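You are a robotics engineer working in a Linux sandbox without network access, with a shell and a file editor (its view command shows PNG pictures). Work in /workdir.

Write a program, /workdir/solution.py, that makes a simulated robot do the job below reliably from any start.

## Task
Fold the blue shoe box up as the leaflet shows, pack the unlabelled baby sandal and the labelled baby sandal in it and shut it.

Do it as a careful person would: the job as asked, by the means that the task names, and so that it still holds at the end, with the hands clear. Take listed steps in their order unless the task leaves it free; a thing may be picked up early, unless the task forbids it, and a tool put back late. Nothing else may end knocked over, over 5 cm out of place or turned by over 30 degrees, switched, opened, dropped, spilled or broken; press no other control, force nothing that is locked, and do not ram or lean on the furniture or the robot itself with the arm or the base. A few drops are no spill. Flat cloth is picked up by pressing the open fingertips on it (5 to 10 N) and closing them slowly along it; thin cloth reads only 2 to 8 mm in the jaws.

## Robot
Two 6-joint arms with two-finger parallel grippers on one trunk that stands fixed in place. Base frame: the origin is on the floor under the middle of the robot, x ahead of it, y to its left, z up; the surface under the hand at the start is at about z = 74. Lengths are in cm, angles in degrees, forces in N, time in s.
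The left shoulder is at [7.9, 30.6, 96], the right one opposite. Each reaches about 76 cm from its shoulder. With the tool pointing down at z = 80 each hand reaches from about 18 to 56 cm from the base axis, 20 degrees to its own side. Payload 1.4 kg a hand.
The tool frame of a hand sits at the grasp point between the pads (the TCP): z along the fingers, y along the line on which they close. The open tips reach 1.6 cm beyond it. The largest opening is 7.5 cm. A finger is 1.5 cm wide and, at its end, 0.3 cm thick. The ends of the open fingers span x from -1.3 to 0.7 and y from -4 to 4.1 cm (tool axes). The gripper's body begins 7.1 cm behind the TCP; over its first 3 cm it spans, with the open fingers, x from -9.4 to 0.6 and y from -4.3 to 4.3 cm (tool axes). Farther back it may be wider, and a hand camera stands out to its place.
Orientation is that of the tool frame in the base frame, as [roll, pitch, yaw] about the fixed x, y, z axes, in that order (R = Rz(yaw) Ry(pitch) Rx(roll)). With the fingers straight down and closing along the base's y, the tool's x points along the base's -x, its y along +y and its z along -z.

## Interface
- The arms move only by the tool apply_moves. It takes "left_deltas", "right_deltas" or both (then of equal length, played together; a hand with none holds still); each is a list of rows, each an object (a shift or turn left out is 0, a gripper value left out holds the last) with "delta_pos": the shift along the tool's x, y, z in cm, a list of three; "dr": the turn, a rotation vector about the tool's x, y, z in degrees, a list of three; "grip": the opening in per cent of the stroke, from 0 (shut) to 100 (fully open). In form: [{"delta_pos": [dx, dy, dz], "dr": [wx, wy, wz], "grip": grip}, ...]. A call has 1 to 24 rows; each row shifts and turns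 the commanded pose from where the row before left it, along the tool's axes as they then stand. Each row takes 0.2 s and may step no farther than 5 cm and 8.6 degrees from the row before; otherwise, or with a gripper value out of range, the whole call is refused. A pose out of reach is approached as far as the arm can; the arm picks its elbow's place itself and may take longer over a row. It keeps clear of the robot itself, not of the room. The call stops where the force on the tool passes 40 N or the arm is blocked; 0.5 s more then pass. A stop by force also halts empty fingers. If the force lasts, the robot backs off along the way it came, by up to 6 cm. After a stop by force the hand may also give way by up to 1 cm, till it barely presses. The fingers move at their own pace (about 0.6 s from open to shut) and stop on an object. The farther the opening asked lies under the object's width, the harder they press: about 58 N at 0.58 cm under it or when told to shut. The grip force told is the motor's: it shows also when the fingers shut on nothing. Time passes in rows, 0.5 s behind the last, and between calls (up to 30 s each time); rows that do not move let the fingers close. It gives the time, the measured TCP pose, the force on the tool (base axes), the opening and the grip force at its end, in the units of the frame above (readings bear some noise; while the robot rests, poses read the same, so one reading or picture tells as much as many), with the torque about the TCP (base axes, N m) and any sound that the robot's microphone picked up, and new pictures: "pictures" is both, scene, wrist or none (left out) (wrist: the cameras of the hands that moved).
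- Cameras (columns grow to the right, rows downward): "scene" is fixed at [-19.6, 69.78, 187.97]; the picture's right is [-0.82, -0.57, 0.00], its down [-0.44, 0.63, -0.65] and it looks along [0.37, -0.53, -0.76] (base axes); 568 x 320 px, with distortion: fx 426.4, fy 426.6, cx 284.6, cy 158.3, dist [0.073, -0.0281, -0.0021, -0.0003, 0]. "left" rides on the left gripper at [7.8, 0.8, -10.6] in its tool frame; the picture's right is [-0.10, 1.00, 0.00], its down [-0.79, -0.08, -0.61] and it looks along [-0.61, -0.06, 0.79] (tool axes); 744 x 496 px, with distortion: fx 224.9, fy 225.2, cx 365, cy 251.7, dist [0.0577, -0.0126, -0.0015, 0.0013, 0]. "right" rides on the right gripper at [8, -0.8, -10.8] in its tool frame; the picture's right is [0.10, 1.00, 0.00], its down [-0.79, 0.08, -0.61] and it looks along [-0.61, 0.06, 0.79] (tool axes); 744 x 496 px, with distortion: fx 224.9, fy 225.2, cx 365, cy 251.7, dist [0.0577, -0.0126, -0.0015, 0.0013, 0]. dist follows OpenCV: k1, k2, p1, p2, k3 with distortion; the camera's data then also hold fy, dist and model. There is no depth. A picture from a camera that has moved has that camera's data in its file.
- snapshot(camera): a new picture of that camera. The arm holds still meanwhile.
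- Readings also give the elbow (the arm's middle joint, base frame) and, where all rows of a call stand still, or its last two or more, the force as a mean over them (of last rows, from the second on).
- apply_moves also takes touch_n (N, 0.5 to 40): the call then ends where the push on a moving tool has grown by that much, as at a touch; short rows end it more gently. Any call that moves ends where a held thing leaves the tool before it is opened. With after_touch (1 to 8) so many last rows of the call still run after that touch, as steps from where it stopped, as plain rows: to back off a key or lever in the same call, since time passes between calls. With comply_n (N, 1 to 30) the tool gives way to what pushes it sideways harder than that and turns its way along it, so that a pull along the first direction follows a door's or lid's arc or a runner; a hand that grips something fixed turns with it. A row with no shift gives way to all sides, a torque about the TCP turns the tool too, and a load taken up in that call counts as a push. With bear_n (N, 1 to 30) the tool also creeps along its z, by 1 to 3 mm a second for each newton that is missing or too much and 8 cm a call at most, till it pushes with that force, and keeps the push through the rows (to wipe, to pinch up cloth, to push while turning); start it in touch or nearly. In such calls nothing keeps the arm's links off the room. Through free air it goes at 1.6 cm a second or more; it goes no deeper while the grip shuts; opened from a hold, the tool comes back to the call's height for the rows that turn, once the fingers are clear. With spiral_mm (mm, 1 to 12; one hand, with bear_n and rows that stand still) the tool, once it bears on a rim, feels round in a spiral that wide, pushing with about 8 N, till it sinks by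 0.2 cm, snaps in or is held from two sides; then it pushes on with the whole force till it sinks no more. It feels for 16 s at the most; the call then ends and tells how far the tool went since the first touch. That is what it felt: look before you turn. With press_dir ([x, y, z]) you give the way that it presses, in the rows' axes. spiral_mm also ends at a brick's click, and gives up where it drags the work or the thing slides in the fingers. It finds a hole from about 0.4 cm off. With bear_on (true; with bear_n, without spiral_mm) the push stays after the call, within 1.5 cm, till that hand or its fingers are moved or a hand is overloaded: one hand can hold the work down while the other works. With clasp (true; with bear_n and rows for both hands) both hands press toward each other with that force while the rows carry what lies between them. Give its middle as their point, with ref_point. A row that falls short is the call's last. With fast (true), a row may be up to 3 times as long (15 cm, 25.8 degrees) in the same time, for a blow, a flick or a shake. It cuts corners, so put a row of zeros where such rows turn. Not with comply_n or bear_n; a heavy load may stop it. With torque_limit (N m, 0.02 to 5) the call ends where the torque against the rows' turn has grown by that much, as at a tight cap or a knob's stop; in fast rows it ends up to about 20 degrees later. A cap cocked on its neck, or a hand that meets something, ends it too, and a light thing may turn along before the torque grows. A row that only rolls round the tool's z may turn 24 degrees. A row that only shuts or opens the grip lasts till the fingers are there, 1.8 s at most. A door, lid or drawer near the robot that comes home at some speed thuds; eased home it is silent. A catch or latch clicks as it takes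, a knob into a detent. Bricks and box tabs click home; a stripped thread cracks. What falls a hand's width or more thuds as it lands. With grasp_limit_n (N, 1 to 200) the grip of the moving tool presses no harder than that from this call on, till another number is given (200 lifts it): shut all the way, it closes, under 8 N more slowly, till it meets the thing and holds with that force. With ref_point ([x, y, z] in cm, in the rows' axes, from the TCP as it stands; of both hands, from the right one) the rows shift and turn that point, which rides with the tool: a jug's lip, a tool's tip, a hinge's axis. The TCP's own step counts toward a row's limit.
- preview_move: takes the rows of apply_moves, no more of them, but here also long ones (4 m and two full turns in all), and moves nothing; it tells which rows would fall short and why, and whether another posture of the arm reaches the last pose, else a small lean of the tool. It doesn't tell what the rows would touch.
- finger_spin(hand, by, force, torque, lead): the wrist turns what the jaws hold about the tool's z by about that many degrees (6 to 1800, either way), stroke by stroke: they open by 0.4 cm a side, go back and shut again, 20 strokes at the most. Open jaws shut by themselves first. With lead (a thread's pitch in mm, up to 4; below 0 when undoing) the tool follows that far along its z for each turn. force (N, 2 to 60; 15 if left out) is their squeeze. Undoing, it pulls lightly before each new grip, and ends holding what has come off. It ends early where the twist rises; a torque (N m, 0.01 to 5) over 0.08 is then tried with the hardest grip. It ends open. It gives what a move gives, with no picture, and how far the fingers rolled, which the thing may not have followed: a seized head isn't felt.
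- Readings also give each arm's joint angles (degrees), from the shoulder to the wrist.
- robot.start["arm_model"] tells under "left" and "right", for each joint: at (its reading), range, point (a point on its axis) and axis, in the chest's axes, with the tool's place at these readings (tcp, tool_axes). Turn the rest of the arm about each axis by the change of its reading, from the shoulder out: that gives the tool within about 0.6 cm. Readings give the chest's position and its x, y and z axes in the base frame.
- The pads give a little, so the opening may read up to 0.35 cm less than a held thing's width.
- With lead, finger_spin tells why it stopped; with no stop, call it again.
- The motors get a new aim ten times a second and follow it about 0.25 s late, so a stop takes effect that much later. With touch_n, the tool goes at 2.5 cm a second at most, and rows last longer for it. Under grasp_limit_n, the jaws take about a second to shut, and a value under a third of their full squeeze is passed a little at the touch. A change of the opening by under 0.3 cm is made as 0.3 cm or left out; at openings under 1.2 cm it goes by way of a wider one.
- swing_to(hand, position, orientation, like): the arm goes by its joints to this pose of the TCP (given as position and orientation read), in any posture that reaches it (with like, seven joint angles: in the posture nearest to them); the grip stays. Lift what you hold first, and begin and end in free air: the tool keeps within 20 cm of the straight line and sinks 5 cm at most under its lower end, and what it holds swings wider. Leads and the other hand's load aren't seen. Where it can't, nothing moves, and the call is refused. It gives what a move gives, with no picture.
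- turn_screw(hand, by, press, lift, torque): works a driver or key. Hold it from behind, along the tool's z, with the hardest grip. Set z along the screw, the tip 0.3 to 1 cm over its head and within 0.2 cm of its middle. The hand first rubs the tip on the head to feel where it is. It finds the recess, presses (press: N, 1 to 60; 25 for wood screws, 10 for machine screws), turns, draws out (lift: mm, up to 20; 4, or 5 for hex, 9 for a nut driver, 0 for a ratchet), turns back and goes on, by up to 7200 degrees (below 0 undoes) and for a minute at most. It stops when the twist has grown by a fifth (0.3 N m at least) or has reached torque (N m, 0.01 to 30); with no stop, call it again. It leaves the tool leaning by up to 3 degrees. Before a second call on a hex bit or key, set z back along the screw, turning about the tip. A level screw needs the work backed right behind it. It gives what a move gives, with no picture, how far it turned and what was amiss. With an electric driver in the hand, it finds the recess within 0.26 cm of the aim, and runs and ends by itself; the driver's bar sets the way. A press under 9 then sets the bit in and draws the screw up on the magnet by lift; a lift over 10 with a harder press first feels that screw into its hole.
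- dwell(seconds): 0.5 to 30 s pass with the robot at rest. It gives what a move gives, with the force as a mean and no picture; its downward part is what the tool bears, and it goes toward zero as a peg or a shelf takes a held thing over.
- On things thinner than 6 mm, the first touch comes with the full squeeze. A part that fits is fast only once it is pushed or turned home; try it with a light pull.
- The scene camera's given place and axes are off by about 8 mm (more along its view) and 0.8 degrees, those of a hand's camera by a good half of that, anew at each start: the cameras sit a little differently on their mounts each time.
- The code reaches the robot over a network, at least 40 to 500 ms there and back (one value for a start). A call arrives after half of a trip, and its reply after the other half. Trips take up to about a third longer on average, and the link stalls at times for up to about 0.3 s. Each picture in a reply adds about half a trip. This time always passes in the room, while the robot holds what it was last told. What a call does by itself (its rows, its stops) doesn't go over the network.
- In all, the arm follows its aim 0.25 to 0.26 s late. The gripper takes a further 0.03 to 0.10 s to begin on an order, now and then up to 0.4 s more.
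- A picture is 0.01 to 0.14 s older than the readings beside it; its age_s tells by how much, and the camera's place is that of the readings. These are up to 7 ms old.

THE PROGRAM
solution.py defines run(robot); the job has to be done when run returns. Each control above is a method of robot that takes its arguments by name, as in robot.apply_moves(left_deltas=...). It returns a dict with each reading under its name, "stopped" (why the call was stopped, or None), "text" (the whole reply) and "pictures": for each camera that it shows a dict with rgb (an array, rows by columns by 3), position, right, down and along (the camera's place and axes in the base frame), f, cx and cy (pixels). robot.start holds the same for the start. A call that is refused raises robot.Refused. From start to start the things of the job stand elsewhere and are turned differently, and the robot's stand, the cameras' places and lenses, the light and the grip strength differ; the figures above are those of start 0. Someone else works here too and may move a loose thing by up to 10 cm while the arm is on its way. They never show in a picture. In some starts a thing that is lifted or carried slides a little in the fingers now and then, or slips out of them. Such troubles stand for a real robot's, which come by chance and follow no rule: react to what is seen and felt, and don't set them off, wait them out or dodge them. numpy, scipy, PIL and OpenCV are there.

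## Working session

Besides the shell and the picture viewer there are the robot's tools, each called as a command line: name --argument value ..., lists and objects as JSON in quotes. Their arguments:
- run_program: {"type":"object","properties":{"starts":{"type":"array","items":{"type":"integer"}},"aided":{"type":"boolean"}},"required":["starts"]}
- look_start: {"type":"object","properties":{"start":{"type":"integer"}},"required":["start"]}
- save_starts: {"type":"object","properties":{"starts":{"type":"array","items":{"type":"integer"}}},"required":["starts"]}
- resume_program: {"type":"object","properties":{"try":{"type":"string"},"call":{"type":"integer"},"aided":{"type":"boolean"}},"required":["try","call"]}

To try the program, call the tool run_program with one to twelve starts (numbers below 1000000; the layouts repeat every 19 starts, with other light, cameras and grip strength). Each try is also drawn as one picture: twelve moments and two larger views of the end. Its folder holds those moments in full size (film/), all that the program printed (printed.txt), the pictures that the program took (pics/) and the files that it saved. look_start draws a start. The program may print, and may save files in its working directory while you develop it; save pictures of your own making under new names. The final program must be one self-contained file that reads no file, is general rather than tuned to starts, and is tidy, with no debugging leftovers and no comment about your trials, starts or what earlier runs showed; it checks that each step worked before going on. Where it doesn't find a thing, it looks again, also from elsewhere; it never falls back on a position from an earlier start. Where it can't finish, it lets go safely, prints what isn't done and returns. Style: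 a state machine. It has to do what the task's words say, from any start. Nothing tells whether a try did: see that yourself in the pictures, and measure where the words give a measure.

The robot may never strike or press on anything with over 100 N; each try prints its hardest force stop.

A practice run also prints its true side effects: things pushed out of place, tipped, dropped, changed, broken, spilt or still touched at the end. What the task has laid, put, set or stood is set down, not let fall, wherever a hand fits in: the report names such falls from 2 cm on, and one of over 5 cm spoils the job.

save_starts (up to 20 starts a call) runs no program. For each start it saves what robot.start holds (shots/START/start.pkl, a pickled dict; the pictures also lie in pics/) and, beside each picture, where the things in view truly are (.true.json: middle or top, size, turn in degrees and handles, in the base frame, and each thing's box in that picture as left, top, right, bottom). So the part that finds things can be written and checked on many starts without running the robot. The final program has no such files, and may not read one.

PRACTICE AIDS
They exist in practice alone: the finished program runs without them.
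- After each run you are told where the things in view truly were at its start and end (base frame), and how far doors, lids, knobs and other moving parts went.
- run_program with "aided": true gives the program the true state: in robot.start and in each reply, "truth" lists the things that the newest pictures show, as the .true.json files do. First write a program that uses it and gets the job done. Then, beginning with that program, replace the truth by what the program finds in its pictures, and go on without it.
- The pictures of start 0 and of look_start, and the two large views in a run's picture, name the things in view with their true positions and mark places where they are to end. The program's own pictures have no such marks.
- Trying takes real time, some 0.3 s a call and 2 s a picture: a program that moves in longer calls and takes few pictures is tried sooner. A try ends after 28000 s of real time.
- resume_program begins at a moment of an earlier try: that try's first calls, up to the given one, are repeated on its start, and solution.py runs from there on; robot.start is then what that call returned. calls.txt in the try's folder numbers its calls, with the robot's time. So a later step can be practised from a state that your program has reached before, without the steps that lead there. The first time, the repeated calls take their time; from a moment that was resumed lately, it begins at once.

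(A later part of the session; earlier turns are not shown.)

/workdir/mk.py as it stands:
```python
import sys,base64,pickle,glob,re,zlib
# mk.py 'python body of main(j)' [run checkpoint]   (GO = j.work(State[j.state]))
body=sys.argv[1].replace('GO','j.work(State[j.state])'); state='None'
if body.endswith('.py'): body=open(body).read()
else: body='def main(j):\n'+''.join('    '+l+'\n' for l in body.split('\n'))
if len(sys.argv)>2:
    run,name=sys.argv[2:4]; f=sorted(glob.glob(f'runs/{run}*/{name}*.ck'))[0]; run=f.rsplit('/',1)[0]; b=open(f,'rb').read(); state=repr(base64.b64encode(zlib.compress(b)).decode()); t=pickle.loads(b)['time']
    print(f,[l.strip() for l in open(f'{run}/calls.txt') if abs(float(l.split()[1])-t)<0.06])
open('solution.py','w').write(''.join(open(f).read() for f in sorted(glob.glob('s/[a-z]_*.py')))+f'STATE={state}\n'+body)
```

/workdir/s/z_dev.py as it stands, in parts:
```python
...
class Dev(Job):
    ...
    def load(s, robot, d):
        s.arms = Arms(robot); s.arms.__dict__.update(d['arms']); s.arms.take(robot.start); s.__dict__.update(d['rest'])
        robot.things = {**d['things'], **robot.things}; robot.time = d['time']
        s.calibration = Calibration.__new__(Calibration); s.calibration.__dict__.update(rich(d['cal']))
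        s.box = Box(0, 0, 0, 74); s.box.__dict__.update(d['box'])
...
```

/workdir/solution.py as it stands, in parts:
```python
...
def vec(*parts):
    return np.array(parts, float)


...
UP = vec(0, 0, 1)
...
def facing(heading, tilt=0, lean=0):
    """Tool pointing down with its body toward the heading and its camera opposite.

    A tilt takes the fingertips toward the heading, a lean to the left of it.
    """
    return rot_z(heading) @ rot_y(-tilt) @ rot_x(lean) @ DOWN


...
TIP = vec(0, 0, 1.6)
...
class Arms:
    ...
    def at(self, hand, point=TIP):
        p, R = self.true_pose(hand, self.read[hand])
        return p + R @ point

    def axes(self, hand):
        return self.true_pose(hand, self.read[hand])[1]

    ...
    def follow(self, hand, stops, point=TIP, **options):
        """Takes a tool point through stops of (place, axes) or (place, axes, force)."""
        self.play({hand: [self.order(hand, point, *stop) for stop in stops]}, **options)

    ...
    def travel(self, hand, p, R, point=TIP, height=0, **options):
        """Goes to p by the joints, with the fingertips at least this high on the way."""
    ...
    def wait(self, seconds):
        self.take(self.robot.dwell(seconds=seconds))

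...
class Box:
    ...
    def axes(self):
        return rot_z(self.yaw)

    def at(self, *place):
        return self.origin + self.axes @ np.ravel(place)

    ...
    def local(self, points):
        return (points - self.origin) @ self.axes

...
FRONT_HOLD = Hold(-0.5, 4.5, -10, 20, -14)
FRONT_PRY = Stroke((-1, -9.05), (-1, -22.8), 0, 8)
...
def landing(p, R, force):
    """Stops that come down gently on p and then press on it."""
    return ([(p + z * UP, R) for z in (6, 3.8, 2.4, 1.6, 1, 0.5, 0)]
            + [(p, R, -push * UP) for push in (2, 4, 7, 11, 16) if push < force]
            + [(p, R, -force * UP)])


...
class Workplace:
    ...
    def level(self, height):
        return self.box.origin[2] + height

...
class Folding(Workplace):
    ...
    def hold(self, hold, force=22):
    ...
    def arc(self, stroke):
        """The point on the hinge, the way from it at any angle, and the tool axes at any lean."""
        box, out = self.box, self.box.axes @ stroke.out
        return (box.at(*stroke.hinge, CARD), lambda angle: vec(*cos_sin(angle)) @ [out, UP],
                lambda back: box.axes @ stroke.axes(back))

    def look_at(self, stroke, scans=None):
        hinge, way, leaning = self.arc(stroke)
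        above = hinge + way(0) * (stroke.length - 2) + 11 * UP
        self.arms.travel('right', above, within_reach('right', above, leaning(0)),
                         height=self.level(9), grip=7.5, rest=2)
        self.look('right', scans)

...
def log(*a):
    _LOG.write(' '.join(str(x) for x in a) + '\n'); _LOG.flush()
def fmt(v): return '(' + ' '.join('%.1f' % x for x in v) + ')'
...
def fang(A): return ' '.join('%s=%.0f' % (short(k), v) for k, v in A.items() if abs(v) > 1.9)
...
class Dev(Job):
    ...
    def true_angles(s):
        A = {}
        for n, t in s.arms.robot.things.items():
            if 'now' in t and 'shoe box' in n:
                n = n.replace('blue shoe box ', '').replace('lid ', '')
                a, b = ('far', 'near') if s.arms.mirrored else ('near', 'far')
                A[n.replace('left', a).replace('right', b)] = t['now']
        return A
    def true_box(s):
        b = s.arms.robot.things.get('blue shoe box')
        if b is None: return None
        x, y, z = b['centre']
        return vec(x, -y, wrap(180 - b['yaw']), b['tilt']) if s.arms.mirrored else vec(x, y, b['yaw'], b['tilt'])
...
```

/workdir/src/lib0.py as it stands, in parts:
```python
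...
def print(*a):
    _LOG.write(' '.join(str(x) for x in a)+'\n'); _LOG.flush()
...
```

```bash
cd /workdir && ls s_058; grep -n "FRONT_PRY\|def pry" -A0 s_058/*.py; grep -n "def pry" -A42 s_058/g_fold.py 2>/dev/null | head -90; grep -l "pried" runs/*/log.txt | tr '\n' ' '
```

```text
a_math.py
b_arms.py
c_model.py
d_fit.py
f_job.py
z_dev.py
s_058/f_job.py:246:    def pry(self, stroke, push, top=37):
runs/022_start15/log.txt runs/024_start15/log.txt runs/028_start15/log.txt runs/030_start15/log.txt runs/033_start15/log.txt runs/035_start15/log.txt runs/036_start15/log.txt runs/042_start15/log.txt runs/045_start15/log.txt runs/046_start15/log.txt runs/059_start15/log.txt runs/059_start2/log.txt runs/059_start3/log.txt runs/061_start3/log.txt runs/062_start3/log.txt 
```

```bash
cd /workdir && sed -n 205,285p s_058/f_job.py; grep -n "FRONT\b\|INNER\|def front" -A3 s_058/f_job.py | head -40; grep -h -B1 -A4 "pushed" runs/046*/log.txt | cut -c1-190 | tail -22
```

```text
        arms.play({hand: [arms.order(hand, TIP, p, R, -3 * UP)]
                   + [arms.order(hand, TIP, p + z * UP, R) for z in (0, 1.5, 4, 8, 11)]
                   for hand, (p, R) in lifts.items()}, rest=2)
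        near, far = lifts['right'][0], lifts['left'][0]
        box.yaw = bearing(far - near) - 90
        box.origin[:2] = (near - box.axes @ spots['right'])[:2]

    def place_blank(self):
        for _ in range(6):
            self.look('right')
            miss = np.r_[self.box.origin[:2], self.box.yaw] - WORK_PLACE
            if np.all(abs(miss) < (0.7, 1.2, 2)):
                return
            self.slide(WORK_PLACE)
        raise Trouble('the blank does not slide to where it can be folded')

    # ------------------------------------------------------------ folding

    def arc(self, stroke):
        """The point on the hinge, the way from it at any angle, and the tool axes at any lean."""
        box, out = self.box, self.box.axes @ stroke.out
        return (box.at(*stroke.hinge, CARD), lambda angle: vec(*cos_sin(angle)) @ [out, UP],
                lambda back: box.axes @ stroke.axes(back))

    def look_at(self, stroke, hinges):
        hinge, way, leaning = self.arc(stroke)
        above = hinge + way(0) * (stroke.length - 2) + 11 * UP
        self.arms.travel(stroke.hand, above, within_reach(stroke.hand, above, leaning(0)),
                         height=self.level(9), grip=7.5 * abs(stroke.side), rest=2)
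        self.look(stroke.hand, hinges)

    def touch_down(self, stroke, R):
        """Sets the finger on the table beside the edge; gives its depth and the force to bear."""
        arms, hand, pad = self.arms, stroke.hand, stroke.pad()
        hinge, way, _ = self.arc(stroke)
        start = hinge + way(0) * (stroke.length + 1)
        arms.travel(hand, start + 6 * UP, R, pad, grip=7.5 * abs(stroke.side))
        arms.follow(hand, landing(start, R, 6), pad, rest=2)
        sunk = (start - arms.at(hand, pad))[2]
        return UP * min(sunk, 0.9), UP * (-3.5 if sunk < 0.9 else 0)

    def pry(self, stroke, push, top=37):
        """Carries an edge up on a finger by friction and back; tells whether it stayed on."""
        arms, hand, pad, length = self.arms, stroke.hand, stroke.pad(), stroke.length
        hinge, way, leaning = self.arc(stroke)
        depth, bear = self.touch_down(stroke, leaning(0))

        def stop(angle, force, gap=0, bear=0):
            return (hinge - depth + way(angle) * (length + gap), leaning(-angle / 5),
                    bear - way(angle) * force)

        arms.follow(hand, [stop(0, force, gap, bear) for gap, force in
                           ((1, 0), (0.4, 1.5), (0, 3), (0, 4.5), (0, 4.5), (0, push))], pad, rest=1)
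        self.note('pushed %.2f' % depth[2], hand, pad)
        for angles in ((0, 1, 2, 4, 6, 9), sweep(12, top, 3)):
            arms.follow(hand, [stop(a, push) for a in angles], pad)
            self.note('pried', hand, pad)
            carried = np.linalg.norm(arms.at(hand, pad) + depth - hinge) > length - 2.5
            if not carried:
                arms.follow(hand, [stop(angles[-1], 0)], pad)
                break
        else:
            arms.wait(2)
            arms.follow(hand, [stop(a, push * (0.5 + a / top / 2)) for a in sweep(top - 3, 4, 4)]
                        + [stop(3, 1.5), stop(3, 0, 1.5)], pad)
        arms.line(hand, arms.at(hand) + 8 * UP, leaning(0))
        return carried

    def grasp(self, pinch, angles, flat=None):
        """Place and axes of the tool on the pinched panel at these hinge angles."""
        p, R = self.box.on_panel(pinch.panel, pinch.x, pinch.y, angles, flat)
        return p, R @ pinch.axes

    def backed(self, hand, p, R, *distances):
        """Stops at these distances behind a pose of the fingertips."""
        places = [p - R[:, 2] * distance for distance in distances]
        return [(place, within_reach(hand, place, R, margin=3)) for place in places]

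    def swing_by(self, pinch, states, flat=None, back=0, clear=8, seconds=10):
        """Pinches a panel, takes the hinges through the states and back to one of them."""
        arms, hand = self.arms, pinch.hand
88:FRONT = Pinch('right', 'front wall', 0, -12.4, 90, 1)
89-FLAP = Pinch('left', 'flap', -2.5, 36.1, -60, -1)
90-
91-
--
434:        p, R = self.grasp(FRONT, {'front wall': 90})
435-        return p + R[:, 1] * 0.3, R
436-
437-    def take_front(self):
look 26 r 429.5 (56, 1.04) off (-0.4 -0.1 -0.6) box (37.6 -12.5 -1.1) err (-0.4 0.2 0.9)  | dA 
## pushed 0.11 436.4 tip (-0.2 -22.9 0.1) lag (-0.9 2.9 -0.5) w 0.0 (38.0 -12.7 -2.0 0.0) NFE=86 FFE=82 NS=87 NBE=87 FBE=88 FS=86
## pried 438.4 tip (-0.2 -22.6 1.9) lag (-0.3 2.7 0.1) w 0.0 (38.0 -12.7 -2.0 0.0) IW=5 NFE=86 WT=6 FW=3 FFE=82 NS=87 NBE=87 FBE=88 FS=86
## pried 441.1 tip (-0.3 -19.2 7.6) lag (-0.1 1.4 0.1) w 0.0 (38.0 -12.6 -2.0 0.0) IW=15 NFE=86 WT=35 FW=12 FFE=82 NS=87 NBE=87 FBE=88 FS=86
## pried True 448.3 (38.0 -12.6 -2.0 0.0) NFE=86 WT=11 FFE=82 NS=87 NBE=87 FBE=88 FS=86
look 27 r 452.3 (164, 0.9) off (-0.2 -0.9 0.1) box (37.8 -12.9 -1.1) err (-0.2 -0.3 0.9)  | dA NS=3
```

```bash
cd /workdir && cat > x1.py <<'EOF'
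def main(j):
    arms, box = j.arms, j.box
    j.hold(FRONT_HOLD)
    j.look_at(FRONT_PRY)
    stroke = FRONT_PRY
    hand, pad, length = 'right', stroke.pad(), stroke.length
    hinge, way, leaning = j.arc(stroke)
    def rep(tag):
        A = j.true_angles(); a = np.cumsum([A.get(k, 0) for k in ('front wall', 'wall top', 'inner wall')])
        z = np.sin(np.radians(a)) @ [6.65, .6, 6.5]; y = np.cos(np.radians(a)) @ [6.65, .6, 6.5]
        t = box.local(arms.at(hand, pad)); R = box.axes.T @ arms.axes(hand)
        return '%s z%.2f d%.2f y%.2f b%.0f|' % (tag, z, z - (t[2] - z0), -9.05 - y - t[1], np.degrees(np.arcsin(R[1, 2])))
    for e, press, lean, push in ((8, 3.5, 18, 5.5), (-5, 3.5, 18, 5.5), (-5, 12, 18, 5.5), (-5, 12, 35, 5.5), (0, 6, 35, 5.5), (-5, 6, 35, 8), (-10, 6, 25, 5.5), (-5, 6, 45, 5.5)):
        start = hinge + way(0) * (length + 1.2)
        arms.travel(hand, start + 4 * UP, leaning(e), pad, grip=7.5)
        arms.follow(hand, landing(start, leaning(e), 6)[1:], pad, rest=2)
        z0 = box.local(arms.at(hand, pad))[2]
        depth = UP * (start - arms.at(hand, pad))[2]
        def stop(angle, force, b, gap=0, bear=0):
            return (hinge - depth + way(angle) * (length + gap), leaning(b), -bear * UP - way(angle) * force)
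        arms.follow(hand, [stop(0, f, e, g, p) for g, f, p in ((1, 0, 3.5), (.4, 1.5, 3.5), (0, 3, 3.5), (0, 4.5, 3.5), (0, push, 3.5), (0, push + press / 6, press))], pad, rest=2)
        o = [rep('push')]
        arms.follow(hand, [stop(0, push, e), stop(1, push, e + 3)] + [stop(a, push, b) for a, b in zip(np.linspace(2, 4, 5), np.linspace(e + 7, lean, 5))], pad)
        o += [rep('lean')]
        arms.wait(2)
        o += [rep('wait')]
        arms.follow(hand, [stop(a, push, lean) for a in (6, 8, 10)], pad)
        o += [rep('up')]
        arms.wait(2)
        o += [rep('wait')]
        log((e, press, lean, push), 'z0 %.2f' % z0, *o)
        arms.follow(hand, [stop(6, 2, lean), stop(3, 0, lean, 1), stop(3, 0, lean, 3), stop(12, 0, 10, 3)], pad)
        log('   after', fang({k: v for k, v in j.true_angles().items() if 'wall' in k}), fmt(j.true_box()))
EOF
python3 mk.py x1.py 062 front14 && python3 -c "import ast;ast.parse(open('solution.py').read())"
```

```text
runs/062_start3/front14.ck ['254 732.5 s apply_moves']
```

resume_program --try "062_start3" --call 254 --aided true

```text
start 3: the program ran to its end; ended at 904 s after 69 calls; force stops 0; side effects: bx box is still touched; picture: runs/063_start3/film.png
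truly, at the start (base frame, cm): blue shoe box middle [51.7, -16.1, 74.1], turned 18.0 degrees; unlabelled baby sandal middle [40.7, 33.8, 76.6], turned -51.0 degrees; blue shoe box inside top [51.6, -16.0, 74.2], turned 18.0 degrees; labelled baby sandal middle [46.1, -45.6, 76.6], turned 119.0 degrees; blue shoe box left side middle [40.3, -19.9, 74.1], turned to -0.0 degrees (shut 90.0, open 0.0); blue shoe box left back ear middle [36.7, -8.7, 74.1], turned to 0.0 degrees (shut 90.0, open 0.0); blue shoe box left front ear middle [44.0, -31.0, 74.1], turned to -0.0 degrees (shut 90.0, open 0.0); blue shoe box back wall middle [47.8, -4.3, 74.1], turned to -0.0 degrees (shut 90.0, open 0.0); blue shoe box front wall middle [55.6, -27.9, 74.1], turned to -0.0 degrees (shut 90.0, open 0.0); blue shoe box left lid wing middle [33.6, 4.0, 74.1], turned to 0.0 degrees (shut 90.0, open 0.0); blue shoe box wall top middle [56.7, -31.3, 74.1], turned to -0.0 degrees (shut 90.0, open 0.0); folded child t-shirt middle [50.1, 60.8, 79.1], turned -90.0 degrees; blue shoe box inner wall middle [57.8, -34.7, 74.1], turned to -0.0 degrees (shut 90.0, open 0.0); blue shoe box lid flap middle [40.4, 17.9, 74.1], turned to 0.0 degrees (shut 90.0, open 0.0); folded child t-shirt middle [50.3, 61.5, 77.1], turned -89.0 degrees; blue shoe box lid middle [44.0, 7.0, 74.1], turned to -0.0 degrees (shut 90.0, open 0.0)
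truly, at the end (base frame, cm): blue shoe box middle [38.6, -13.0, 74.1], turned -2.0 degrees; blue shoe box inside top [38.6, -12.9, 74.2], turned -2.0 degrees; labelled baby sandal middle [49.6, -52.0, 76.6], turned 116.0 degrees; blue shoe box left back ear middle [33.1, -3.9, 77.6], turned to 86.9 degrees (shut 90.0, open 0.0); blue shoe box inner wall middle [37.9, -32.6, 74.1], turned to 0.0 degrees (shut 90.0, open 0.0); blue shoe box back wall middle [39.1, -0.6, 74.2], turned to 1.3 degrees (shut 90.0, open 0.0); blue shoe box right back ear middle [45.0, -4.4, 77.7], turned to 88.1 degrees (shut 90.0, open 0.0); blue shoe box wall top middle [38.1, -29.0, 74.1], turned to -0.0 degrees (shut 90.0, open 0.0); blue shoe box left side middle [29.8, -12.7, 77.5], turned to 86.8 degrees (shut 90.0, open 0.0); blue shoe box right side middle [47.6, -13.3, 77.4], turned to 84.1 degrees (shut 90.0, open 0.0); blue shoe box front wall middle [38.2, -25.4, 74.1], turned to -0.0 degrees (shut 90.0, open 0.0); blue shoe box left front ear middle [32.5, -21.7, 77.6], turned to 87.2 degrees (shut 90.0, open 0.0); blue shoe box right front ear middle [44.4, -22.4, 77.7], turned to 82.8 degrees (shut 90.0, open 0.0); blue shoe box lid middle [39.5, 11.3, 74.2], turned to -1.7 degrees (shut 90.0, open 0.0); blue shoe box left lid wing middle [28.6, 12.1, 74.2], turned to 1.0 degrees (shut 90.0, open 0.0); blue shoe box right lid wing middle [50.3, 11.4, 74.2], turned to 0.8 degrees (shut 90.0, open 0.0)
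truly, parts that move: blue shoe box left side turns from 90 (shut) to 0 (open) degrees: -0 at the start, -0 to 145.7 on the way, 86.8 at the end; blue shoe box left back ear turns from 90 (shut) to 0 (open) degrees: 0 at the start, -22 to 146 on the way, 86.9 at the end; blue shoe box left front ear turns from 90 (shut) to 0 (open) degrees: -0 at the start, -22 to 146.9 on the way, 87.2 at the end; blue shoe box back wall turns from 90 (shut) to 0 (open) degrees: -0 at the start, -0.2 to 16.8 on the way, 1.3 at the end; blue shoe box front wall turns from 90 (shut) to 0 (open) degrees: -0 at the start, -1.2 to 4.3 on the way, -0 at the end; blue shoe box left lid wing turns from 90 (shut) to 0 (open) degrees: 0 at the start, 0 to 4.6 on the way, 1 at the end; blue shoe box wall top turns from 90 (shut) to 0 (open) degrees: -0 at the start, -0.2 to 3.9 on the way, -0 at the end; blue shoe box inner wall turns from 90 (shut) to 0 (open) degrees: -0 at the start, -0 to 3.6 on the way, 0 at the end
```

```bash
cd /workdir && cat runs/063*/log.txt | cut -c1-260
```

```text
look 1 l 737.1 253/9 e0.7  | dA NBE=6 FBE=4 box (38.3 -13.3 -2.0) err (-0.3 -0.3 -0.0)
## held 742.0 l (-0.9 4.9 -0.0) lag (-6.4 7.9 -7.7) w 0.0 (38.6 -13.0 -2.0 0.0) NS=87 NBE=87 NFE=87 FBE=88 FS=84 FFE=83
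look 2 r 744.0 213/1 e0.5  | dA NBE=6 FBE=4 box (38.0 -13.1 -2.0) err (-0.6 -0.1 -0.0)
(8, 3.5, 18, 5.5) z0 -0.13 push z0.11 d0.11 y-0.30 b9| lean z0.75 d0.04 y-0.31 b18| wait z0.77 d0.05 y-0.31 b18| up z1.89 d0.06 y-0.35 b18| wait z1.91 d0.08 y-0.34 b18|
   after  (38.6 -13.0 -2.0 0.0)
(-5, 3.5, 18, 5.5) z0 0.50 push z-0.00 d0.44 y-2.58 b0| lean z-0.00 d-1.11 y-2.96 b24| wait z-0.00 d-1.07 y-2.97 b24| up z-0.00 d-2.07 y-3.12 b24| wait z-0.00 d-2.07 y-3.11 b24|
   after  (38.6 -13.0 -2.0 0.0)
(-5, 12, 18, 5.5) z0 0.53 push z0.00 d0.55 y-2.16 b0| lean z0.00 d-1.03 y-3.06 b24| wait z0.00 d-1.03 y-3.06 b24| up z0.00 d-2.02 y-3.16 b24| wait z0.00 d-2.03 y-3.10 b24|
   after  (38.6 -13.0 -2.0 0.0)
(-5, 12, 35, 5.5) z0 0.47 push z0.01 d0.52 y-2.15 b0| lean z0.00 d-1.54 y-3.04 b41| wait z0.00 d-1.55 y-2.94 b41| up z0.00 d-2.52 y-3.11 b41| wait z0.00 d-2.51 y-3.07 b41|
   after  (38.6 -13.0 -2.0 0.0)
(0, 6, 35, 5.5) z0 -0.06 push z0.02 d0.12 y-0.38 b1| lean z0.91 d-0.04 y-0.41 b35| wait z0.93 d-0.06 y-0.40 b35| up z1.72 d-0.12 y-0.41 b35| wait z1.76 d-0.07 y-0.42 b36|
   after  (38.6 -13.0 -2.0 0.0)
(-5, 6, 35, 8) z0 0.51 push z-0.00 d0.48 y-2.88 b1| lean z-0.00 d-1.97 y-4.12 b43| wait z-0.00 d-1.91 y-4.13 b43| up z-0.00 d-2.88 y-4.26 b44| wait z-0.00 d-2.88 y-4.25 b44|
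   after  (38.6 -13.0 -2.0 0.0)
(-10, 6, 25, 5.5) z0 1.08 push z0.05 d0.79 y-3.36 b-2| lean z0.05 d-1.25 y-2.95 b31| wait z0.05 d-1.29 y-2.95 b31| up z0.05 d-2.21 y-3.10 b31| wait z0.05 d-2.26 y-3.13 b31|
   after  (38.6 -13.0 -2.0 0.0)
(-5, 6, 45, 5.5) z0 0.48 push z0.00 d0.45 y-2.61 b0| lean z0.00 d-1.87 y-2.72 b50| wait z0.00 d-1.89 y-2.72 b50| up z0.00 d-2.73 y-2.87 b50| wait z0.00 d-2.78 y-2.85 b50|
   after  (38.6 -13.0 -2.0 0.0)
END 903.6 69 calls 0 troubles NS=87 NBE=87 NFE=87 FBE=88 FS=84 FFE=83
```

```bash
cd /workdir && ls runs/046_start15 | head -20 | tr '\n' ' '; grep -rn "Stroke(" runs/046_start15/*.py s_058/f_job.py 2>/dev/null | cut -c1-220; grep -n "def pad" -A6 s_058/f_job.py; grep -h "pried\|pushed" runs/04[25]*/log.txt runs/059*/log.txt runs/061*/log.txt | cut -c1-150; python3 - <<'EOF'
import pickle
d=pickle.load(open('spheres.pkl','rb'))
print(type(d), list(d)[:10] if hasattr(d,'keys') else len(d))
EOF
```

```text
ajar_far_side.ck ajar_front.ck calls.txt ears.ck film film.png front.ck log.txt pics printed.txt sides.ck solution.py up_far_side.ck view008.pkl view009.pkl view010.pkl view011.pkl view012.pkl view013.pkl view014.pkl runs/046_start15/solution.py:663:class Stroke(NamedTuple):
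runs/046_start15/solution.py:710:                  Stroke('right', (-8.6, -4), (15.3, -4), 0, 19, 18),
runs/046_start15/solution.py:712:                  Stroke('right', (-8.6, -4), (-15.3, -4), 90, 15)),
runs/046_start15/solution.py:716:                 Stroke('right', (8.6, -4), (15.3, -4), 90, 15))}
runs/046_start15/solution.py:1151:    st = Stroke('right', (0, -9.05), (0, -22.8), -90, 15)
runs/046_start15/solution.py:1155:    st = Stroke('right', (0, -9.05), (0, -22.7), 0)
s_058/f_job.py:20:class Stroke(NamedTuple):
s_058/f_job.py:75:                  Stroke('right', (-8.6, -4), (15.3, -4), 0, 19, 18),
s_058/f_job.py:77:                  Stroke('right', (-8.6, -4), (-15.3, -4), 90, 15)),
s_058/f_job.py:81:                 Stroke('right', (8.6, -4), (15.3, -4), 90, 15))}
44:    def pad(self, opening=7.5):
45-        return TIP + vec(0.6, self.side * opening / 2, 0)
46-
47-    def axes(self, back):
48-        """Tool axes in the box frame, with the top leaning this far back from the hinge."""
49-        if self.side:
50-            return facing(self.heading, self.tilt, self.lean - self.side * back)
## pushed 0.10 467.9 tip (-0.1 -22.8 0.1) lag (-1.0 2.8 -0.5) w 0.0 (38.2 -12.7 -1.0 0.0) NFE=80 FWi=12 FFE=77 NS=72 NBE=79 FBE=80 FS=78
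## pried 469.8 tip (-0.2 -22.5 2.0) lag (-0.4 2.6 -0.0) w 0.0 (38.2 -12.7 -1.0 0.0) IW=6 NFE=80 WT=6 FWi=12 FW=3 FFE=77 NS=72 NBE=79 FBE=80 FS=78
## pried 472.6 tip (-0.2 -19.2 7.6) lag (-0.3 1.4 0.1) w 0.0 (38.2 -12.7 -1.0 0.0) IW=15 NFE=80 WT=34 FWi=12 FW=13 FFE=77 NS=72 NBE=79 FBE=80 FS=78
## pried True 479.8 (38.2 -12.6 -1.0 0.0) NFE=80 WT=11 FWi=12 FFE=77 NS=72 NBE=79 FBE=80 FS=78
## pushed -0.03 85.6 tip (15.1 -3.8 0.2) lag (-5.4 -0.5 -2.7) w 0.0 (39.9 -12.4 1.0 0.0) 
## pried 87.6 tip (14.8 -3.9 3.4) lag (-4.2 -0.0 -1.1) w 0.0 (39.9 -12.4 1.0 6.0) NS=6 BW=2 FS=4
## pried 90.3 tip (6.5 -4.1 12.0) lag (-0.0 -0.1 0.3) w 0.0 (39.9 -12.4 1.0 0.0) 
## pushed -0.03 120.6 tip (15.1 -3.7 0.2) lag (-6.3 -0.6 -2.8) w 0.0 (39.9 -12.4 1.0 0.0) 
## pried 122.6 tip (14.8 -3.8 3.5) lag (-5.1 -0.1 -1.5) w 0.0 (39.9 -12.4 1.0 7.0) NS=7 BW=2 FS=4
## pried 125.3 tip (10.4 -3.7 14.0) lag (-4.8 -0.6 -2.1) w 0.0 (38.5 -12.4 1.0 33.0) NW=4 NS=33 BW=11 FS=10
## pushed 0.09 402.4 tip (-0.2 -22.8 0.1) lag (-0.9 2.8 -0.5) w 0.0 (37.8 -12.6 -2.0 0.0) NFE=78 FFE=76 NS=86 NBE=79 FBE=81 FS=83
## pried 404.4 tip (-0.3 -22.6 2.0) lag (-0.2 2.6 0.1) w 0.0 (37.8 -12.6 -2.0 0.0) IW=6 NFE=78 WT=6 FW=3 FFE=76 NS=86 NBE=79 FBE=81 FS=83
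## pried 407.1 tip (-0.4 -19.2 7.7) lag (-0.1 1.3 0.0) w 0.0 (37.8 -12.6 -2.0 0.0) IW=15 NFE=78 WT=32 FW=15 FFE=76 NS=86 NBE=79 FBE=81 FS=83
## pried True 414.2 (37.8 -12.6 -2.0 0.0) NFE=78 WT=12 FFE=76 NS=86 NBE=79 FBE=81 FS=83
## pushed -0.07 223.4 r (15.0 -4.0 0.2) lag (-7.2 -0.4 -2.9) w 0.0 (39.0 -12.0 1.0 0.0) 
## pried 225.3 r (14.7 -4.0 3.4) lag (-6.0 -0.0 -1.5) w 0.0 (38.9 -12.0 1.0 6.0) NS=6 BW=2 FS=6
## pried 228.1 r (4.8 -4.3 11.4) lag (-0.0 -0.2 0.2) w 0.0 (39.0 -12.0 1.0 1.0) 
## pushed -0.08 278.4 r (15.0 -4.0 0.2) lag (-7.2 -0.5 -2.9) w 0.0 (38.8 -12.0 0.0 0.0) 
## pried 280.4 r (14.8 -4.0 3.5) lag (-6.0 0.0 -1.6) w 0.0 (38.8 -12.0 0.0 7.0) NS=7 BW=2 FS=4
## pried 283.2 r (5.0 -4.5 11.2) lag (-0.2 0.0 0.5) w 0.0 (38.9 -12.0 0.0 2.0) 
## pushed 0.32 219.8 r (14.9 -4.2 -0.2) lag (-7.0 -0.2 -3.0) w 0.0 (39.8 -13.2 -2.0 0.0) 
## pried 221.6 r (14.7 -4.3 3.1) lag (-5.9 0.3 -1.6) w 0.0 (39.7 -13.2 -2.0 6.0) BW=2 NS=6 FS=5
## pried 224.1 r (4.9 -4.6 10.9) lag (-0.1 0.1 0.2) w 0.0 (39.8 -13.2 -2.0 0.0) 
## pushed 0.33 269.9 r (14.9 -4.2 -0.2) lag (-7.0 -0.2 -2.9) w 0.0 (39.7 -13.2 -2.0 0.0) 
## pried 271.7 r (14.7 -4.3 3.1) lag (-5.9 0.3 -1.7) w 0.0 (39.7 -13.2 -2.0 7.0) BW=2 NS=7 FS=4
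## pried 274.2 r (5.1 -4.7 11.0) lag (-0.3 0.2 0.1) w 0.0 (39.7 -13.2 -2.0 0.0) 
## pushed 0.11 315.1 r (15.2 -3.9 0.0) lag (-7.3 -0.3 -2.8) w 0.0 (39.8 -12.8 4.0 1.0) NS=-5
## pried 317.3 r (14.8 -4.1 3.4) lag (-6.0 0.3 -1.7) w 0.0 (39.6 -12.9 3.0 8.0) NS=-5
## pried 320.4 r (5.0 -4.5 11.2) lag (-0.2 0.2 0.3) w 0.0 (29.8 -11.6 -3.0 12.0) NS=-5
## pushed 0.39 303.1 r (-15.0 -3.7 -0.4) lag (4.7 2.1 1.2) w 7.49 (39.9 -12.8 4.0 0.0) 
## pried 305.6 r (-14.5 -3.7 4.4) lag (4.3 2.0 1.9) w 7.49 (40.0 -12.8 4.0 10.0) NS=5 BW=3 FS=10
## pried 308.4 r (-10.5 -3.7 13.9) lag (2.8 0.8 -0.1) w 7.49 (41.4 -12.7 4.0 34.0) NS=8 BW=12 L=5 FWi=4 FS=34
<class 'tuple'> 2
```

```bash
cd /workdir && cat > x1.py <<'EOF'
def main(j):
    arms, box = j.arms, j.box
    j.hold(FRONT_HOLD)
    j.look_at(FRONT_PRY)
    stroke = FRONT_PRY
    hand, length = 'right', stroke.length
    hinge, way, _ = j.arc(stroke)
    KINDS = {'pad': (lambda b: box.axes @ facing(0, 8, b), TIP + vec(.6, -3.75, 0), 7.5),
             'pad0': (lambda b: box.axes @ facing(0, 0, b), TIP + vec(.6, -3.75, 0), 7.5),
             'padm': (lambda b: box.axes @ facing(0, -12, b), TIP + vec(.6, -3.75, 0), 7.5),
             'xf': (lambda b: box.axes @ facing(-90, -b), TIP + vec(.7, 0, 0), 0),
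             'outer': (lambda b: box.axes @ facing(0, 8, b), TIP + vec(.6, .3, 0), 0)}
    def rep(tag):
        A = j.true_angles(); a = np.cumsum([A.get(k, 0) for k in ('front wall', 'wall top', 'inner wall')])
        z = np.sin(np.radians(a)) @ [6.65, .6, 6.5]; y = np.cos(np.radians(a)) @ [6.65, .6, 6.5]
        t = box.local(arms.at(hand, pad))
        return '%s z%.2f d%.2f y%.2f|' % (tag, z, z - (t[2] - z0), -9.05 - y - t[1])
    for kind, e, lean, push in (('pad', 8, 18, 5.5), ('pad', 2, 2, 5.5), ('pad', 2, 15, 8), ('pad0', 2, 8, 6), ('padm', 2, 8, 6), ('xf', -15, -15, 5.5), ('xf', -5, 5, 5.5), ('xf', -3, 25, 6), ('xf', 10, 30, 6), ('outer', -5, 5, 6), ('outer', 10, 35, 6)):
        leaning, pad, opening = KINDS[kind]
        start = hinge + way(0) * (length + 1.2)
        try:
            arms.travel(hand, start + 4 * UP, leaning(e), pad, grip=opening, height=j.level(4))
            arms.follow(hand, landing(start, leaning(e), 6)[1:], pad, rest=2)
            z0 = box.local(arms.at(hand, pad))[2]
            depth = UP * (start - arms.at(hand, pad))[2]
            def stop(angle, force, b, gap=0, bear=0):
                return (hinge - depth + way(angle) * (length + gap), leaning(b), -bear * UP - way(angle) * force)
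            arms.follow(hand, [stop(0, f, e, g, p) for g, f, p in ((1, 0, 3.5), (.4, 1.5, 3.5), (0, 3, 3.5), (0, 4.5, 3.5), (0, push, 3.5))], pad, rest=2)
            o = [rep('push')]
            arms.follow(hand, [stop(a, push, np.interp(a, (0, 6), (e, lean))) for a in (0, 1, 2, 4, 6, 9, 12)], pad)
            o += [rep('12')]
            arms.follow(hand, [stop(a, push, lean) for a in (15, 18, 20)], pad)
            o += [rep('20')]
            arms.wait(3)
            o += [rep('wait')]
            log((kind, e, lean, push), 'z0 %.2f' % z0, *o)
            arms.follow(hand, [stop(15, 3, lean), stop(10, 2, lean), stop(6, 1, lean), stop(4, 0, lean, 1), stop(4, 0, lean, 3), stop(12, 0, e, 3)], pad)
            log('   after', {k: v for k, v in j.true_angles().items() if 'wall' in k and abs(v) > .4 and 'back' not in k}, fmt(j.true_box()))
        except Trouble as t: log(kind, t)
EOF
python3 mk.py x1.py 062 front14 && python3 -c "import ast;ast.parse(open('solution.py').read())"
```

```text
runs/062_start3/front14.ck ['254 732.5 s apply_moves']
```

resume_program --try "062_start3" --call 254 --aided true

```text
start 3: the program ran to its end; ended at 947 s after 82 calls; force stops 0; side effects: bx box is still touched; picture: runs/064_start3/film.png
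truly, at the start (base frame, cm): blue shoe box middle [51.7, -16.1, 74.1], turned 18.0 degrees; unlabelled baby sandal middle [40.7, 33.8, 76.6], turned -51.0 degrees; blue shoe box inside top [51.6, -16.0, 74.2], turned 18.0 degrees; labelled baby sandal middle [46.1, -45.6, 76.6], turned 119.0 degrees; blue shoe box left side middle [40.3, -19.9, 74.1], turned to -0.0 degrees (shut 90.0, open 0.0); blue shoe box left back ear middle [36.7, -8.7, 74.1], turned to 0.0 degrees (shut 90.0, open 0.0); blue shoe box left front ear middle [44.0, -31.0, 74.1], turned to -0.0 degrees (shut 90.0, open 0.0); blue shoe box back wall middle [47.8, -4.3, 74.1], turned to -0.0 degrees (shut 90.0, open 0.0); blue shoe box front wall middle [55.6, -27.9, 74.1], turned to -0.0 degrees (shut 90.0, open 0.0); blue shoe box left lid wing middle [33.6, 4.0, 74.1], turned to 0.0 degrees (shut 90.0, open 0.0); blue shoe box wall top middle [56.7, -31.3, 74.1], turned to -0.0 degrees (shut 90.0, open 0.0); folded child t-shirt middle [50.1, 60.8, 79.1], turned -90.0 degrees; blue shoe box inner wall middle [57.8, -34.7, 74.1], turned to -0.0 degrees (shut 90.0, open 0.0); blue shoe box lid flap middle [40.4, 17.9, 74.1], turned to 0.0 degrees (shut 90.0, open 0.0); folded child t-shirt middle [50.3, 61.5, 77.1], turned -89.0 degrees; blue shoe box lid middle [44.0, 7.0, 74.1], turned to -0.0 degrees (shut 90.0, open 0.0)
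truly, at the end (base frame, cm): blue shoe box middle [38.6, -12.9, 74.1], turned -2.0 degrees; blue shoe box inside top [38.6, -12.7, 74.2], turned -2.0 degrees; labelled baby sandal middle [49.6, -52.0, 76.6], turned 116.0 degrees; blue shoe box left back ear middle [33.1, -3.7, 77.6], turned to 86.8 degrees (shut 90.0, open 0.0); blue shoe box back wall middle [39.1, -0.5, 74.2], turned to 1.6 degrees (shut 90.0, open 0.0); blue shoe box inner wall middle [37.9, -32.5, 74.2], turned to 0.0 degrees (shut 90.0, open 0.0); blue shoe box right back ear middle [45.0, -4.2, 77.7], turned to 88.1 degrees (shut 90.0, open 0.0); blue shoe box left side middle [29.8, -12.6, 77.5], turned to 86.8 degrees (shut 90.0, open 0.0); blue shoe box wall top middle [38.0, -28.9, 74.2], turned to 0.1 degrees (shut 90.0, open 0.0); blue shoe box right side middle [47.6, -13.2, 77.4], turned to 84.1 degrees (shut 90.0, open 0.0); blue shoe box front wall middle [38.2, -25.3, 74.2], turned to 0.5 degrees (shut 90.0, open 0.0); blue shoe box left front ear middle [32.4, -21.6, 77.6], turned to 87.2 degrees (shut 90.0, open 0.0); blue shoe box right front ear middle [44.3, -22.2, 77.7], turned to 82.7 degrees (shut 90.0, open 0.0); blue shoe box lid middle [39.5, 11.4, 74.2], turned to -2.1 degrees (shut 90.0, open 0.0); blue shoe box left lid wing middle [28.7, 12.2, 74.3], turned to 0.9 degrees (shut 90.0, open 0.0); blue shoe box right lid wing middle [50.4, 11.5, 74.3], turned to 0.7 degrees (shut 90.0, open 0.0)
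truly, parts that move: blue shoe box left side turns from 90 (shut) to 0 (open) degrees: -0 at the start, -0 to 87 on the way, 86.8 at the end; blue shoe box left back ear turns from 90 (shut) to 0 (open) degrees: 0 at the start, 0 to 87 on the way, 86.8 at the end; blue shoe box left front ear turns from 90 (shut) to 0 (open) degrees: -0 at the start, -0 to 87.4 on the way, 87.2 at the end; blue shoe box back wall turns from 90 (shut) to 0 (open) degrees: -0 at the start, -0 to 1.6 on the way, 1.6 at the end; blue shoe box front wall turns from 90 (shut) to 0 (open) degrees: -0 at the start, -0.1 to 9.6 on the way, 0.5 at the end; blue shoe box left lid wing turns from 90 (shut) to 0 (open) degrees: 0 at the start, 0 to 1.1 on the way, 0.9 at the end; blue shoe box wall top turns from 90 (shut) to 0 (open) degrees: -0 at the start, -0.5 to 10.4 on the way, 0.1 at the end; blue shoe box inner wall turns from 90 (shut) to 0 (open) degrees: -0 at the start, -0.4 to 10 on the way, 0 at the end
```

```bash
cd /workdir && cat runs/064*/log.txt | cut -c1-200
```

```text
look 1 l 737.1 251/14 e0.8  | dA NBE=6 FBE=4 box (38.4 -13.2 -2.0) err (-0.2 -0.2 -0.0)
## held 742.0 l (-0.9 4.9 -0.0) lag (-6.4 7.9 -7.7) w 0.0 (38.6 -13.0 -2.0 0.0) NS=87 NBE=87 NFE=87 FBE=88 FS=84 FFE=83
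look 2 r 744.0 216/4 e0.6  | dA NBE=6 FBE=4 box (38.0 -13.1 -2.0) err (-0.6 -0.1 0.0)
('pad', 8, 18, 5.5) z0 -0.12 push z0.11 d0.09 y-0.30| 12 z2.43 d0.05 y-0.33| 20 z-0.00 d-4.18 y-2.96| wait z-0.00 d-4.23 y-3.13|
   after {'wall top': -0.5} (38.6 -13.0 -2.0 0.0)
('pad', 2, 2, 5.5) z0 -0.13 push z-0.00 d0.02 y-0.16| 12 z2.38 d-0.01 y-0.27| 20 z4.16 d-0.01 y-0.24| wait z4.18 d0.02 y-0.24|
   after {'front wall': 0.5} (38.6 -13.0 -2.0 0.0)
('pad', 2, 15, 8) z0 -0.13 push z-0.01 d0.00 y-0.39| 12 z2.30 d-0.03 y-0.42| 20 z-0.01 d-4.03 y-4.30| wait z-0.01 d-4.09 y-4.43|
   after {'wall top': -0.5} (38.6 -13.0 -2.0 0.0)
('pad0', 2, 8, 6) z0 -0.09 push z-0.01 d-0.00 y-0.32| 12 z2.23 d-0.09 y-0.37| 20 z0.05 d-3.86 y-3.29| wait z0.05 d-3.88 y-3.44|
   after {'front wall': 0.5} (38.6 -13.0 -2.0 0.0)
('padm', 2, 8, 6) z0 0.25 push z0.00 d-0.03 y-0.33| 12 z0.06 d-2.14 y-3.15| 20 z0.06 d-3.78 y-3.51| wait z0.05 d-3.81 y-3.52|
   after {} (38.6 -13.0 -2.0 0.0)
('xf', -15, -15, 5.5) z0 -0.21 push z0.05 d0.06 y-0.06| 12 z2.49 d0.06 y-0.30| 20 z4.20 d0.08 y-0.28| wait z4.22 d0.10 y-0.28|
   after {'wall top': 0.6, 'inner wall': 0.7} (38.6 -13.0 -2.0 0.0)
('xf', -5, 5, 5.5) z0 -0.19 push z0.15 d0.16 y-0.35| 12 z2.50 d0.08 y-0.43| 20 z4.25 d0.15 y-0.39| wait z4.30 d0.15 y-0.40|
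   after {'wall top': 0.7, 'inner wall': 0.8} (38.6 -13.0 -2.0 0.0)
('xf', -3, 25, 6) z0 -0.21 push z0.17 d0.13 y-0.39| 12 z2.24 d-0.08 y-0.51| 20 z4.26 d-0.03 y-0.48| wait z4.27 d-0.01 y-0.49|
   after {'wall top': 1.0, 'inner wall': 1.0} (38.6 -12.9 -2.0 0.0)
('xf', 10, 30, 6) z0 0.04 push z0.20 d0.09 y-0.51| 12 z0.12 d-2.91 y-2.74| 20 z0.12 d-4.60 y-2.81| wait z0.12 d-4.57 y-2.81|
   after {'inner wall': 0.6} (38.6 -12.9 -2.0 0.0)
('outer', -5, 5, 6) z0 -0.14 push z0.12 d0.14 y-0.10| 12 z2.41 d0.07 y-0.53| 20 z4.17 d0.11 y-0.50| wait z4.18 d0.10 y-0.50|
   after {} (38.6 -12.9 -2.0 0.0)
('outer', 10, 35, 6) z0 -0.08 push z-0.01 d-0.02 y-0.52| 12 z0.13 d-2.98 y-3.00| 20 z0.13 d-4.62 y-3.17| wait z0.13 d-4.64 y-3.16|
   after {'front wall': 0.5} (38.6 -12.9 -2.0 0.0)
END 946.9 82 calls 0 troubles NS=87 NBE=87 NFE=87 L=-2 FBE=88 FS=84 FFE=83
```

```bash
cd /workdir && python3 - <<'EOF'
s=open('x1.py').read()
import re
a=s.index("    for kind, e, lean, push in"); b=s.index("\n",a)
s=s[:a]+"    for kind, e, lean, push, top in (('outer', -14, -14, 5.5, 20), ('outer', -9, -9, 5.5, 20), ('outer', -5, -5, 5.5, 20), ('outer', -1, -1, 5.5, 20), ('outer', 3, 3, 5.5, 20), ('outer', -5, -5, 3.5, 20), ('outer', -5, -5, 8, 20), ('outer', -5, 12, 5.5, 20), ('outer', -5, 0, 5.5, 37)):"+s[b:]
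s=s.replace("""            arms.wait(3)
""","""            if top > 20:
                arms.follow(hand, [stop(a, push, np.interp(a, (20, 37), (lean, -8))) for a in (23, 26, 29, 32, 35, 37)], pad)
                o += [rep('37'), fang(j.true_angles())]
            arms.wait(3)
""").replace("""            arms.follow(hand, [stop(15, 3, lean),""","""            arms.follow(hand, [stop(a, 3.5, -5) for a in (33, 29, 25, 20) if top > 20] + [stop(15, 3, lean),""")
open('x1.py','w').write(s)
EOF
python3 mk.py x1.py 062 front14 && python3 -c "import ast;ast.parse(open('solution.py').read())"
```

```text
runs/062_start3/front14.ck ['254 732.5 s apply_moves']
```

resume_program --try "062_start3" --call 254 --aided true

```text
start 3: the program ran to its end; ended at 906 s after 69 calls; force stops 0; side effects: bx box is still touched; picture: runs/065_start3/film.png
truly, at the start (base frame, cm): blue shoe box middle [51.7, -16.1, 74.1], turned 18.0 degrees; unlabelled baby sandal middle [40.7, 33.8, 76.6], turned -51.0 degrees; blue shoe box inside top [51.6, -16.0, 74.2], turned 18.0 degrees; labelled baby sandal middle [46.1, -45.6, 76.6], turned 119.0 degrees; blue shoe box left side middle [40.3, -19.9, 74.1], turned to -0.0 degrees (shut 90.0, open 0.0); blue shoe box left back ear middle [36.7, -8.7, 74.1], turned to 0.0 degrees (shut 90.0, open 0.0); blue shoe box left front ear middle [44.0, -31.0, 74.1], turned to -0.0 degrees (shut 90.0, open 0.0); blue shoe box back wall middle [47.8, -4.3, 74.1], turned to -0.0 degrees (shut 90.0, open 0.0); blue shoe box front wall middle [55.6, -27.9, 74.1], turned to -0.0 degrees (shut 90.0, open 0.0); blue shoe box left lid wing middle [33.6, 4.0, 74.1], turned to 0.0 degrees (shut 90.0, open 0.0); blue shoe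 box wall top middle [56.7, -31.3, 74.1], turned to -0.0 degrees (shut 90.0, open 0.0); folded child t-shirt middle [50.1, 60.8, 79.1], turned -90.0 degrees; blue shoe box inner wall middle [57.8, -34.7, 74.1], turned to -0.0 degrees (shut 90.0, open 0.0); blue shoe box lid flap middle [40.4, 17.9, 74.1], turned to 0.0 degrees (shut 90.0, open 0.0); folded child t-shirt middle [50.3, 61.5, 77.1], turned -89.0 degrees; blue shoe box lid middle [44.0, 7.0, 74.1], turned to -0.0 degrees (shut 90.0, open 0.0)
truly, at the end (base frame, cm): blue shoe box middle [38.6, -12.9, 74.1], turned -2.0 degrees; blue shoe box inside top [38.6, -12.8, 74.2], turned -2.0 degrees; labelled baby sandal middle [49.6, -52.0, 76.6], turned 116.0 degrees; blue shoe box left back ear middle [33.1, -3.8, 77.6], turned to 86.9 degrees (shut 90.0, open 0.0); blue shoe box back wall middle [39.1, -0.5, 74.2], turned to 1.5 degrees (shut 90.0, open 0.0); blue shoe box inner wall middle [37.9, -32.5, 74.2], turned to 0.2 degrees (shut 90.0, open 0.0); blue shoe box right back ear middle [45.0, -4.3, 77.7], turned to 88.1 degrees (shut 90.0, open 0.0); blue shoe box left side middle [29.8, -12.6, 77.5], turned to 86.8 degrees (shut 90.0, open 0.0); blue shoe box wall top middle [38.1, -28.9, 74.1], turned to 0.1 degrees (shut 90.0, open 0.0); blue shoe box right side middle [47.6, -13.3, 77.4], turned to 84.1 degrees (shut 90.0, open 0.0); blue shoe box front wall middle [38.2, -25.3, 74.1], turned to 0.1 degrees (shut 90.0, open 0.0); blue shoe box left front ear middle [32.4, -21.6, 77.6], turned to 87.2 degrees (shut 90.0, open 0.0); blue shoe box right front ear middle [44.3, -22.3, 77.7], turned to 82.8 degrees (shut 90.0, open 0.0); blue shoe box lid middle [39.5, 11.4, 74.2], turned to -1.9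 degrees (shut 90.0, open 0.0); blue shoe box left lid wing middle [28.7, 12.2, 74.3], turned to 1.0 degrees (shut 90.0, open 0.0); blue shoe box right lid wing middle [50.4, 11.4, 74.2], turned to 0.8 degrees (shut 90.0, open 0.0)
truly, parts that move: blue shoe box left side turns from 90 (shut) to 0 (open) degrees: -0 at the start, -0 to 87 on the way, 86.8 at the end; blue shoe box left back ear turns from 90 (shut) to 0 (open) degrees: 0 at the start, 0 to 87 on the way, 86.9 at the end; blue shoe box left front ear turns from 90 (shut) to 0 (open) degrees: -0 at the start, -0 to 87.4 on the way, 87.2 at the end; blue shoe box back wall turns from 90 (shut) to 0 (open) degrees: -0 at the start, -0 to 1.5 on the way, 1.5 at the end; blue shoe box front wall turns from 90 (shut) to 0 (open) degrees: -0 at the start, -0.1 to 10.9 on the way, 0.1 at the end; blue shoe box left lid wing turns from 90 (shut) to 0 (open) degrees: 0 at the start, 0 to 1.1 on the way, 1 at the end; blue shoe box wall top turns from 90 (shut) to 0 (open) degrees: -0 at the start, -0.3 to 13.6 on the way, 0.1 at the end; blue shoe box inner wall turns from 90 (shut) to 0 (open) degrees: -0 at the start, -0.3 to 13.2 on the way, 0.2 at the end
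```

```bash
cd /workdir && cat runs/065*/log.txt | cut -c1-260
```

```text
look 1 l 737.0 251/13 e0.7  | dA NBE=6 FBE=4 box (38.4 -13.3 -2.0) err (-0.2 -0.3 0.0)
## held 741.9 l (-0.9 5.0 -0.1) lag (-6.4 7.9 -7.6) w 0.0 (38.6 -13.0 -2.0 0.0) NS=87 NBE=87 NFE=87 FBE=88 FS=84 FFE=83
look 2 r 743.9 213/5 e0.6  | dA NBE=6 FBE=4 box (38.0 -13.1 -2.0) err (-0.6 -0.1 -0.0)
('outer', -14, -14, 5.5) z0 -0.17 push z0.13 d0.15 y-0.05| 12 z2.52 d0.15 y-0.28| 20 z4.35 d0.18 y-0.28| wait z4.36 d0.21 y-0.27|
   after {'wall top': 0.5, 'inner wall': 0.6} (38.6 -13.0 -2.0 0.0)
('outer', -9, -9, 5.5) z0 -0.15 push z0.15 d0.17 y-0.30| 12 z2.63 d0.21 y-0.32| 20 z4.35 d0.22 y-0.28| wait z4.35 d0.22 y-0.29|
   after {'wall top': 0.6, 'inner wall': 0.7} (38.6 -13.0 -2.0 0.0)
('outer', -5, -5, 5.5) z0 -0.14 push z0.18 d0.21 y-0.34| 12 z2.54 d0.21 y-0.38| 20 z4.31 d0.21 y-0.34| wait z4.33 d0.23 y-0.33|
   after {'wall top': 0.6, 'inner wall': 0.7} (38.6 -13.0 -2.0 0.0)
('outer', -1, -1, 5.5) z0 -0.14 push z0.17 d0.19 y-0.28| 12 z2.51 d0.16 y-0.39| 20 z4.41 d0.22 y-0.40| wait z4.42 d0.21 y-0.39|
   after {'wall top': 0.6, 'inner wall': 0.7} (38.6 -13.0 -2.0 0.0)
('outer', 3, 3, 5.5) z0 -0.12 push z0.18 d0.17 y-0.45| 12 z2.54 d0.13 y-0.44| 20 z4.32 d0.15 y-0.43| wait z4.34 d0.17 y-0.44|
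   after {'wall top': 0.5, 'inner wall': 0.6} (38.6 -13.0 -2.0 0.0)
('outer', -5, -5, 3.5) z0 -0.17 push z0.15 d0.15 y0.32| 12 z2.50 d0.13 y-0.35| 20 z4.28 d0.14 y-0.34| wait z4.31 d0.18 y-0.34|
   after {'wall top': 0.7, 'inner wall': 0.7} (38.6 -13.0 -2.0 0.0)
('outer', -5, -5, 8) z0 -0.15 push z0.19 d0.21 y-0.43| 12 z2.53 d0.19 y-0.47| 20 z4.29 d0.25 y-0.42| wait z4.42 d0.28 y-0.43|
   after {'inner wall': 0.5} (38.6 -12.9 -2.0 0.0)
('outer', -5, 12, 5.5) z0 -0.15 push z0.13 d0.17 y-0.10| 12 z2.44 d0.04 y-0.53| 20 z4.22 d0.07 y-0.52| wait z4.26 d0.09 y-0.51|
   after {'front wall': 0.5} (38.6 -12.9 -2.0 0.0)
('outer', -5, 0, 5.5) z0 -0.18 push z0.05 d0.05 y-0.27| 12 z2.37 d0.02 y-0.47| 20 z0.06 d-4.02 y-3.05| 37 z0.06 d-7.19 y-5.05| NS=87 NBE=87 NFE=87 FBE=88 FS=84 FFE=83 wait z0.06 d-7.20 y-5.05|
   after {} (38.6 -12.9 -2.0 0.0)
END 905.8 69 calls 0 troubles NS=87 NBE=87 NFE=87 FBE=88 FS=84 FFE=83
```

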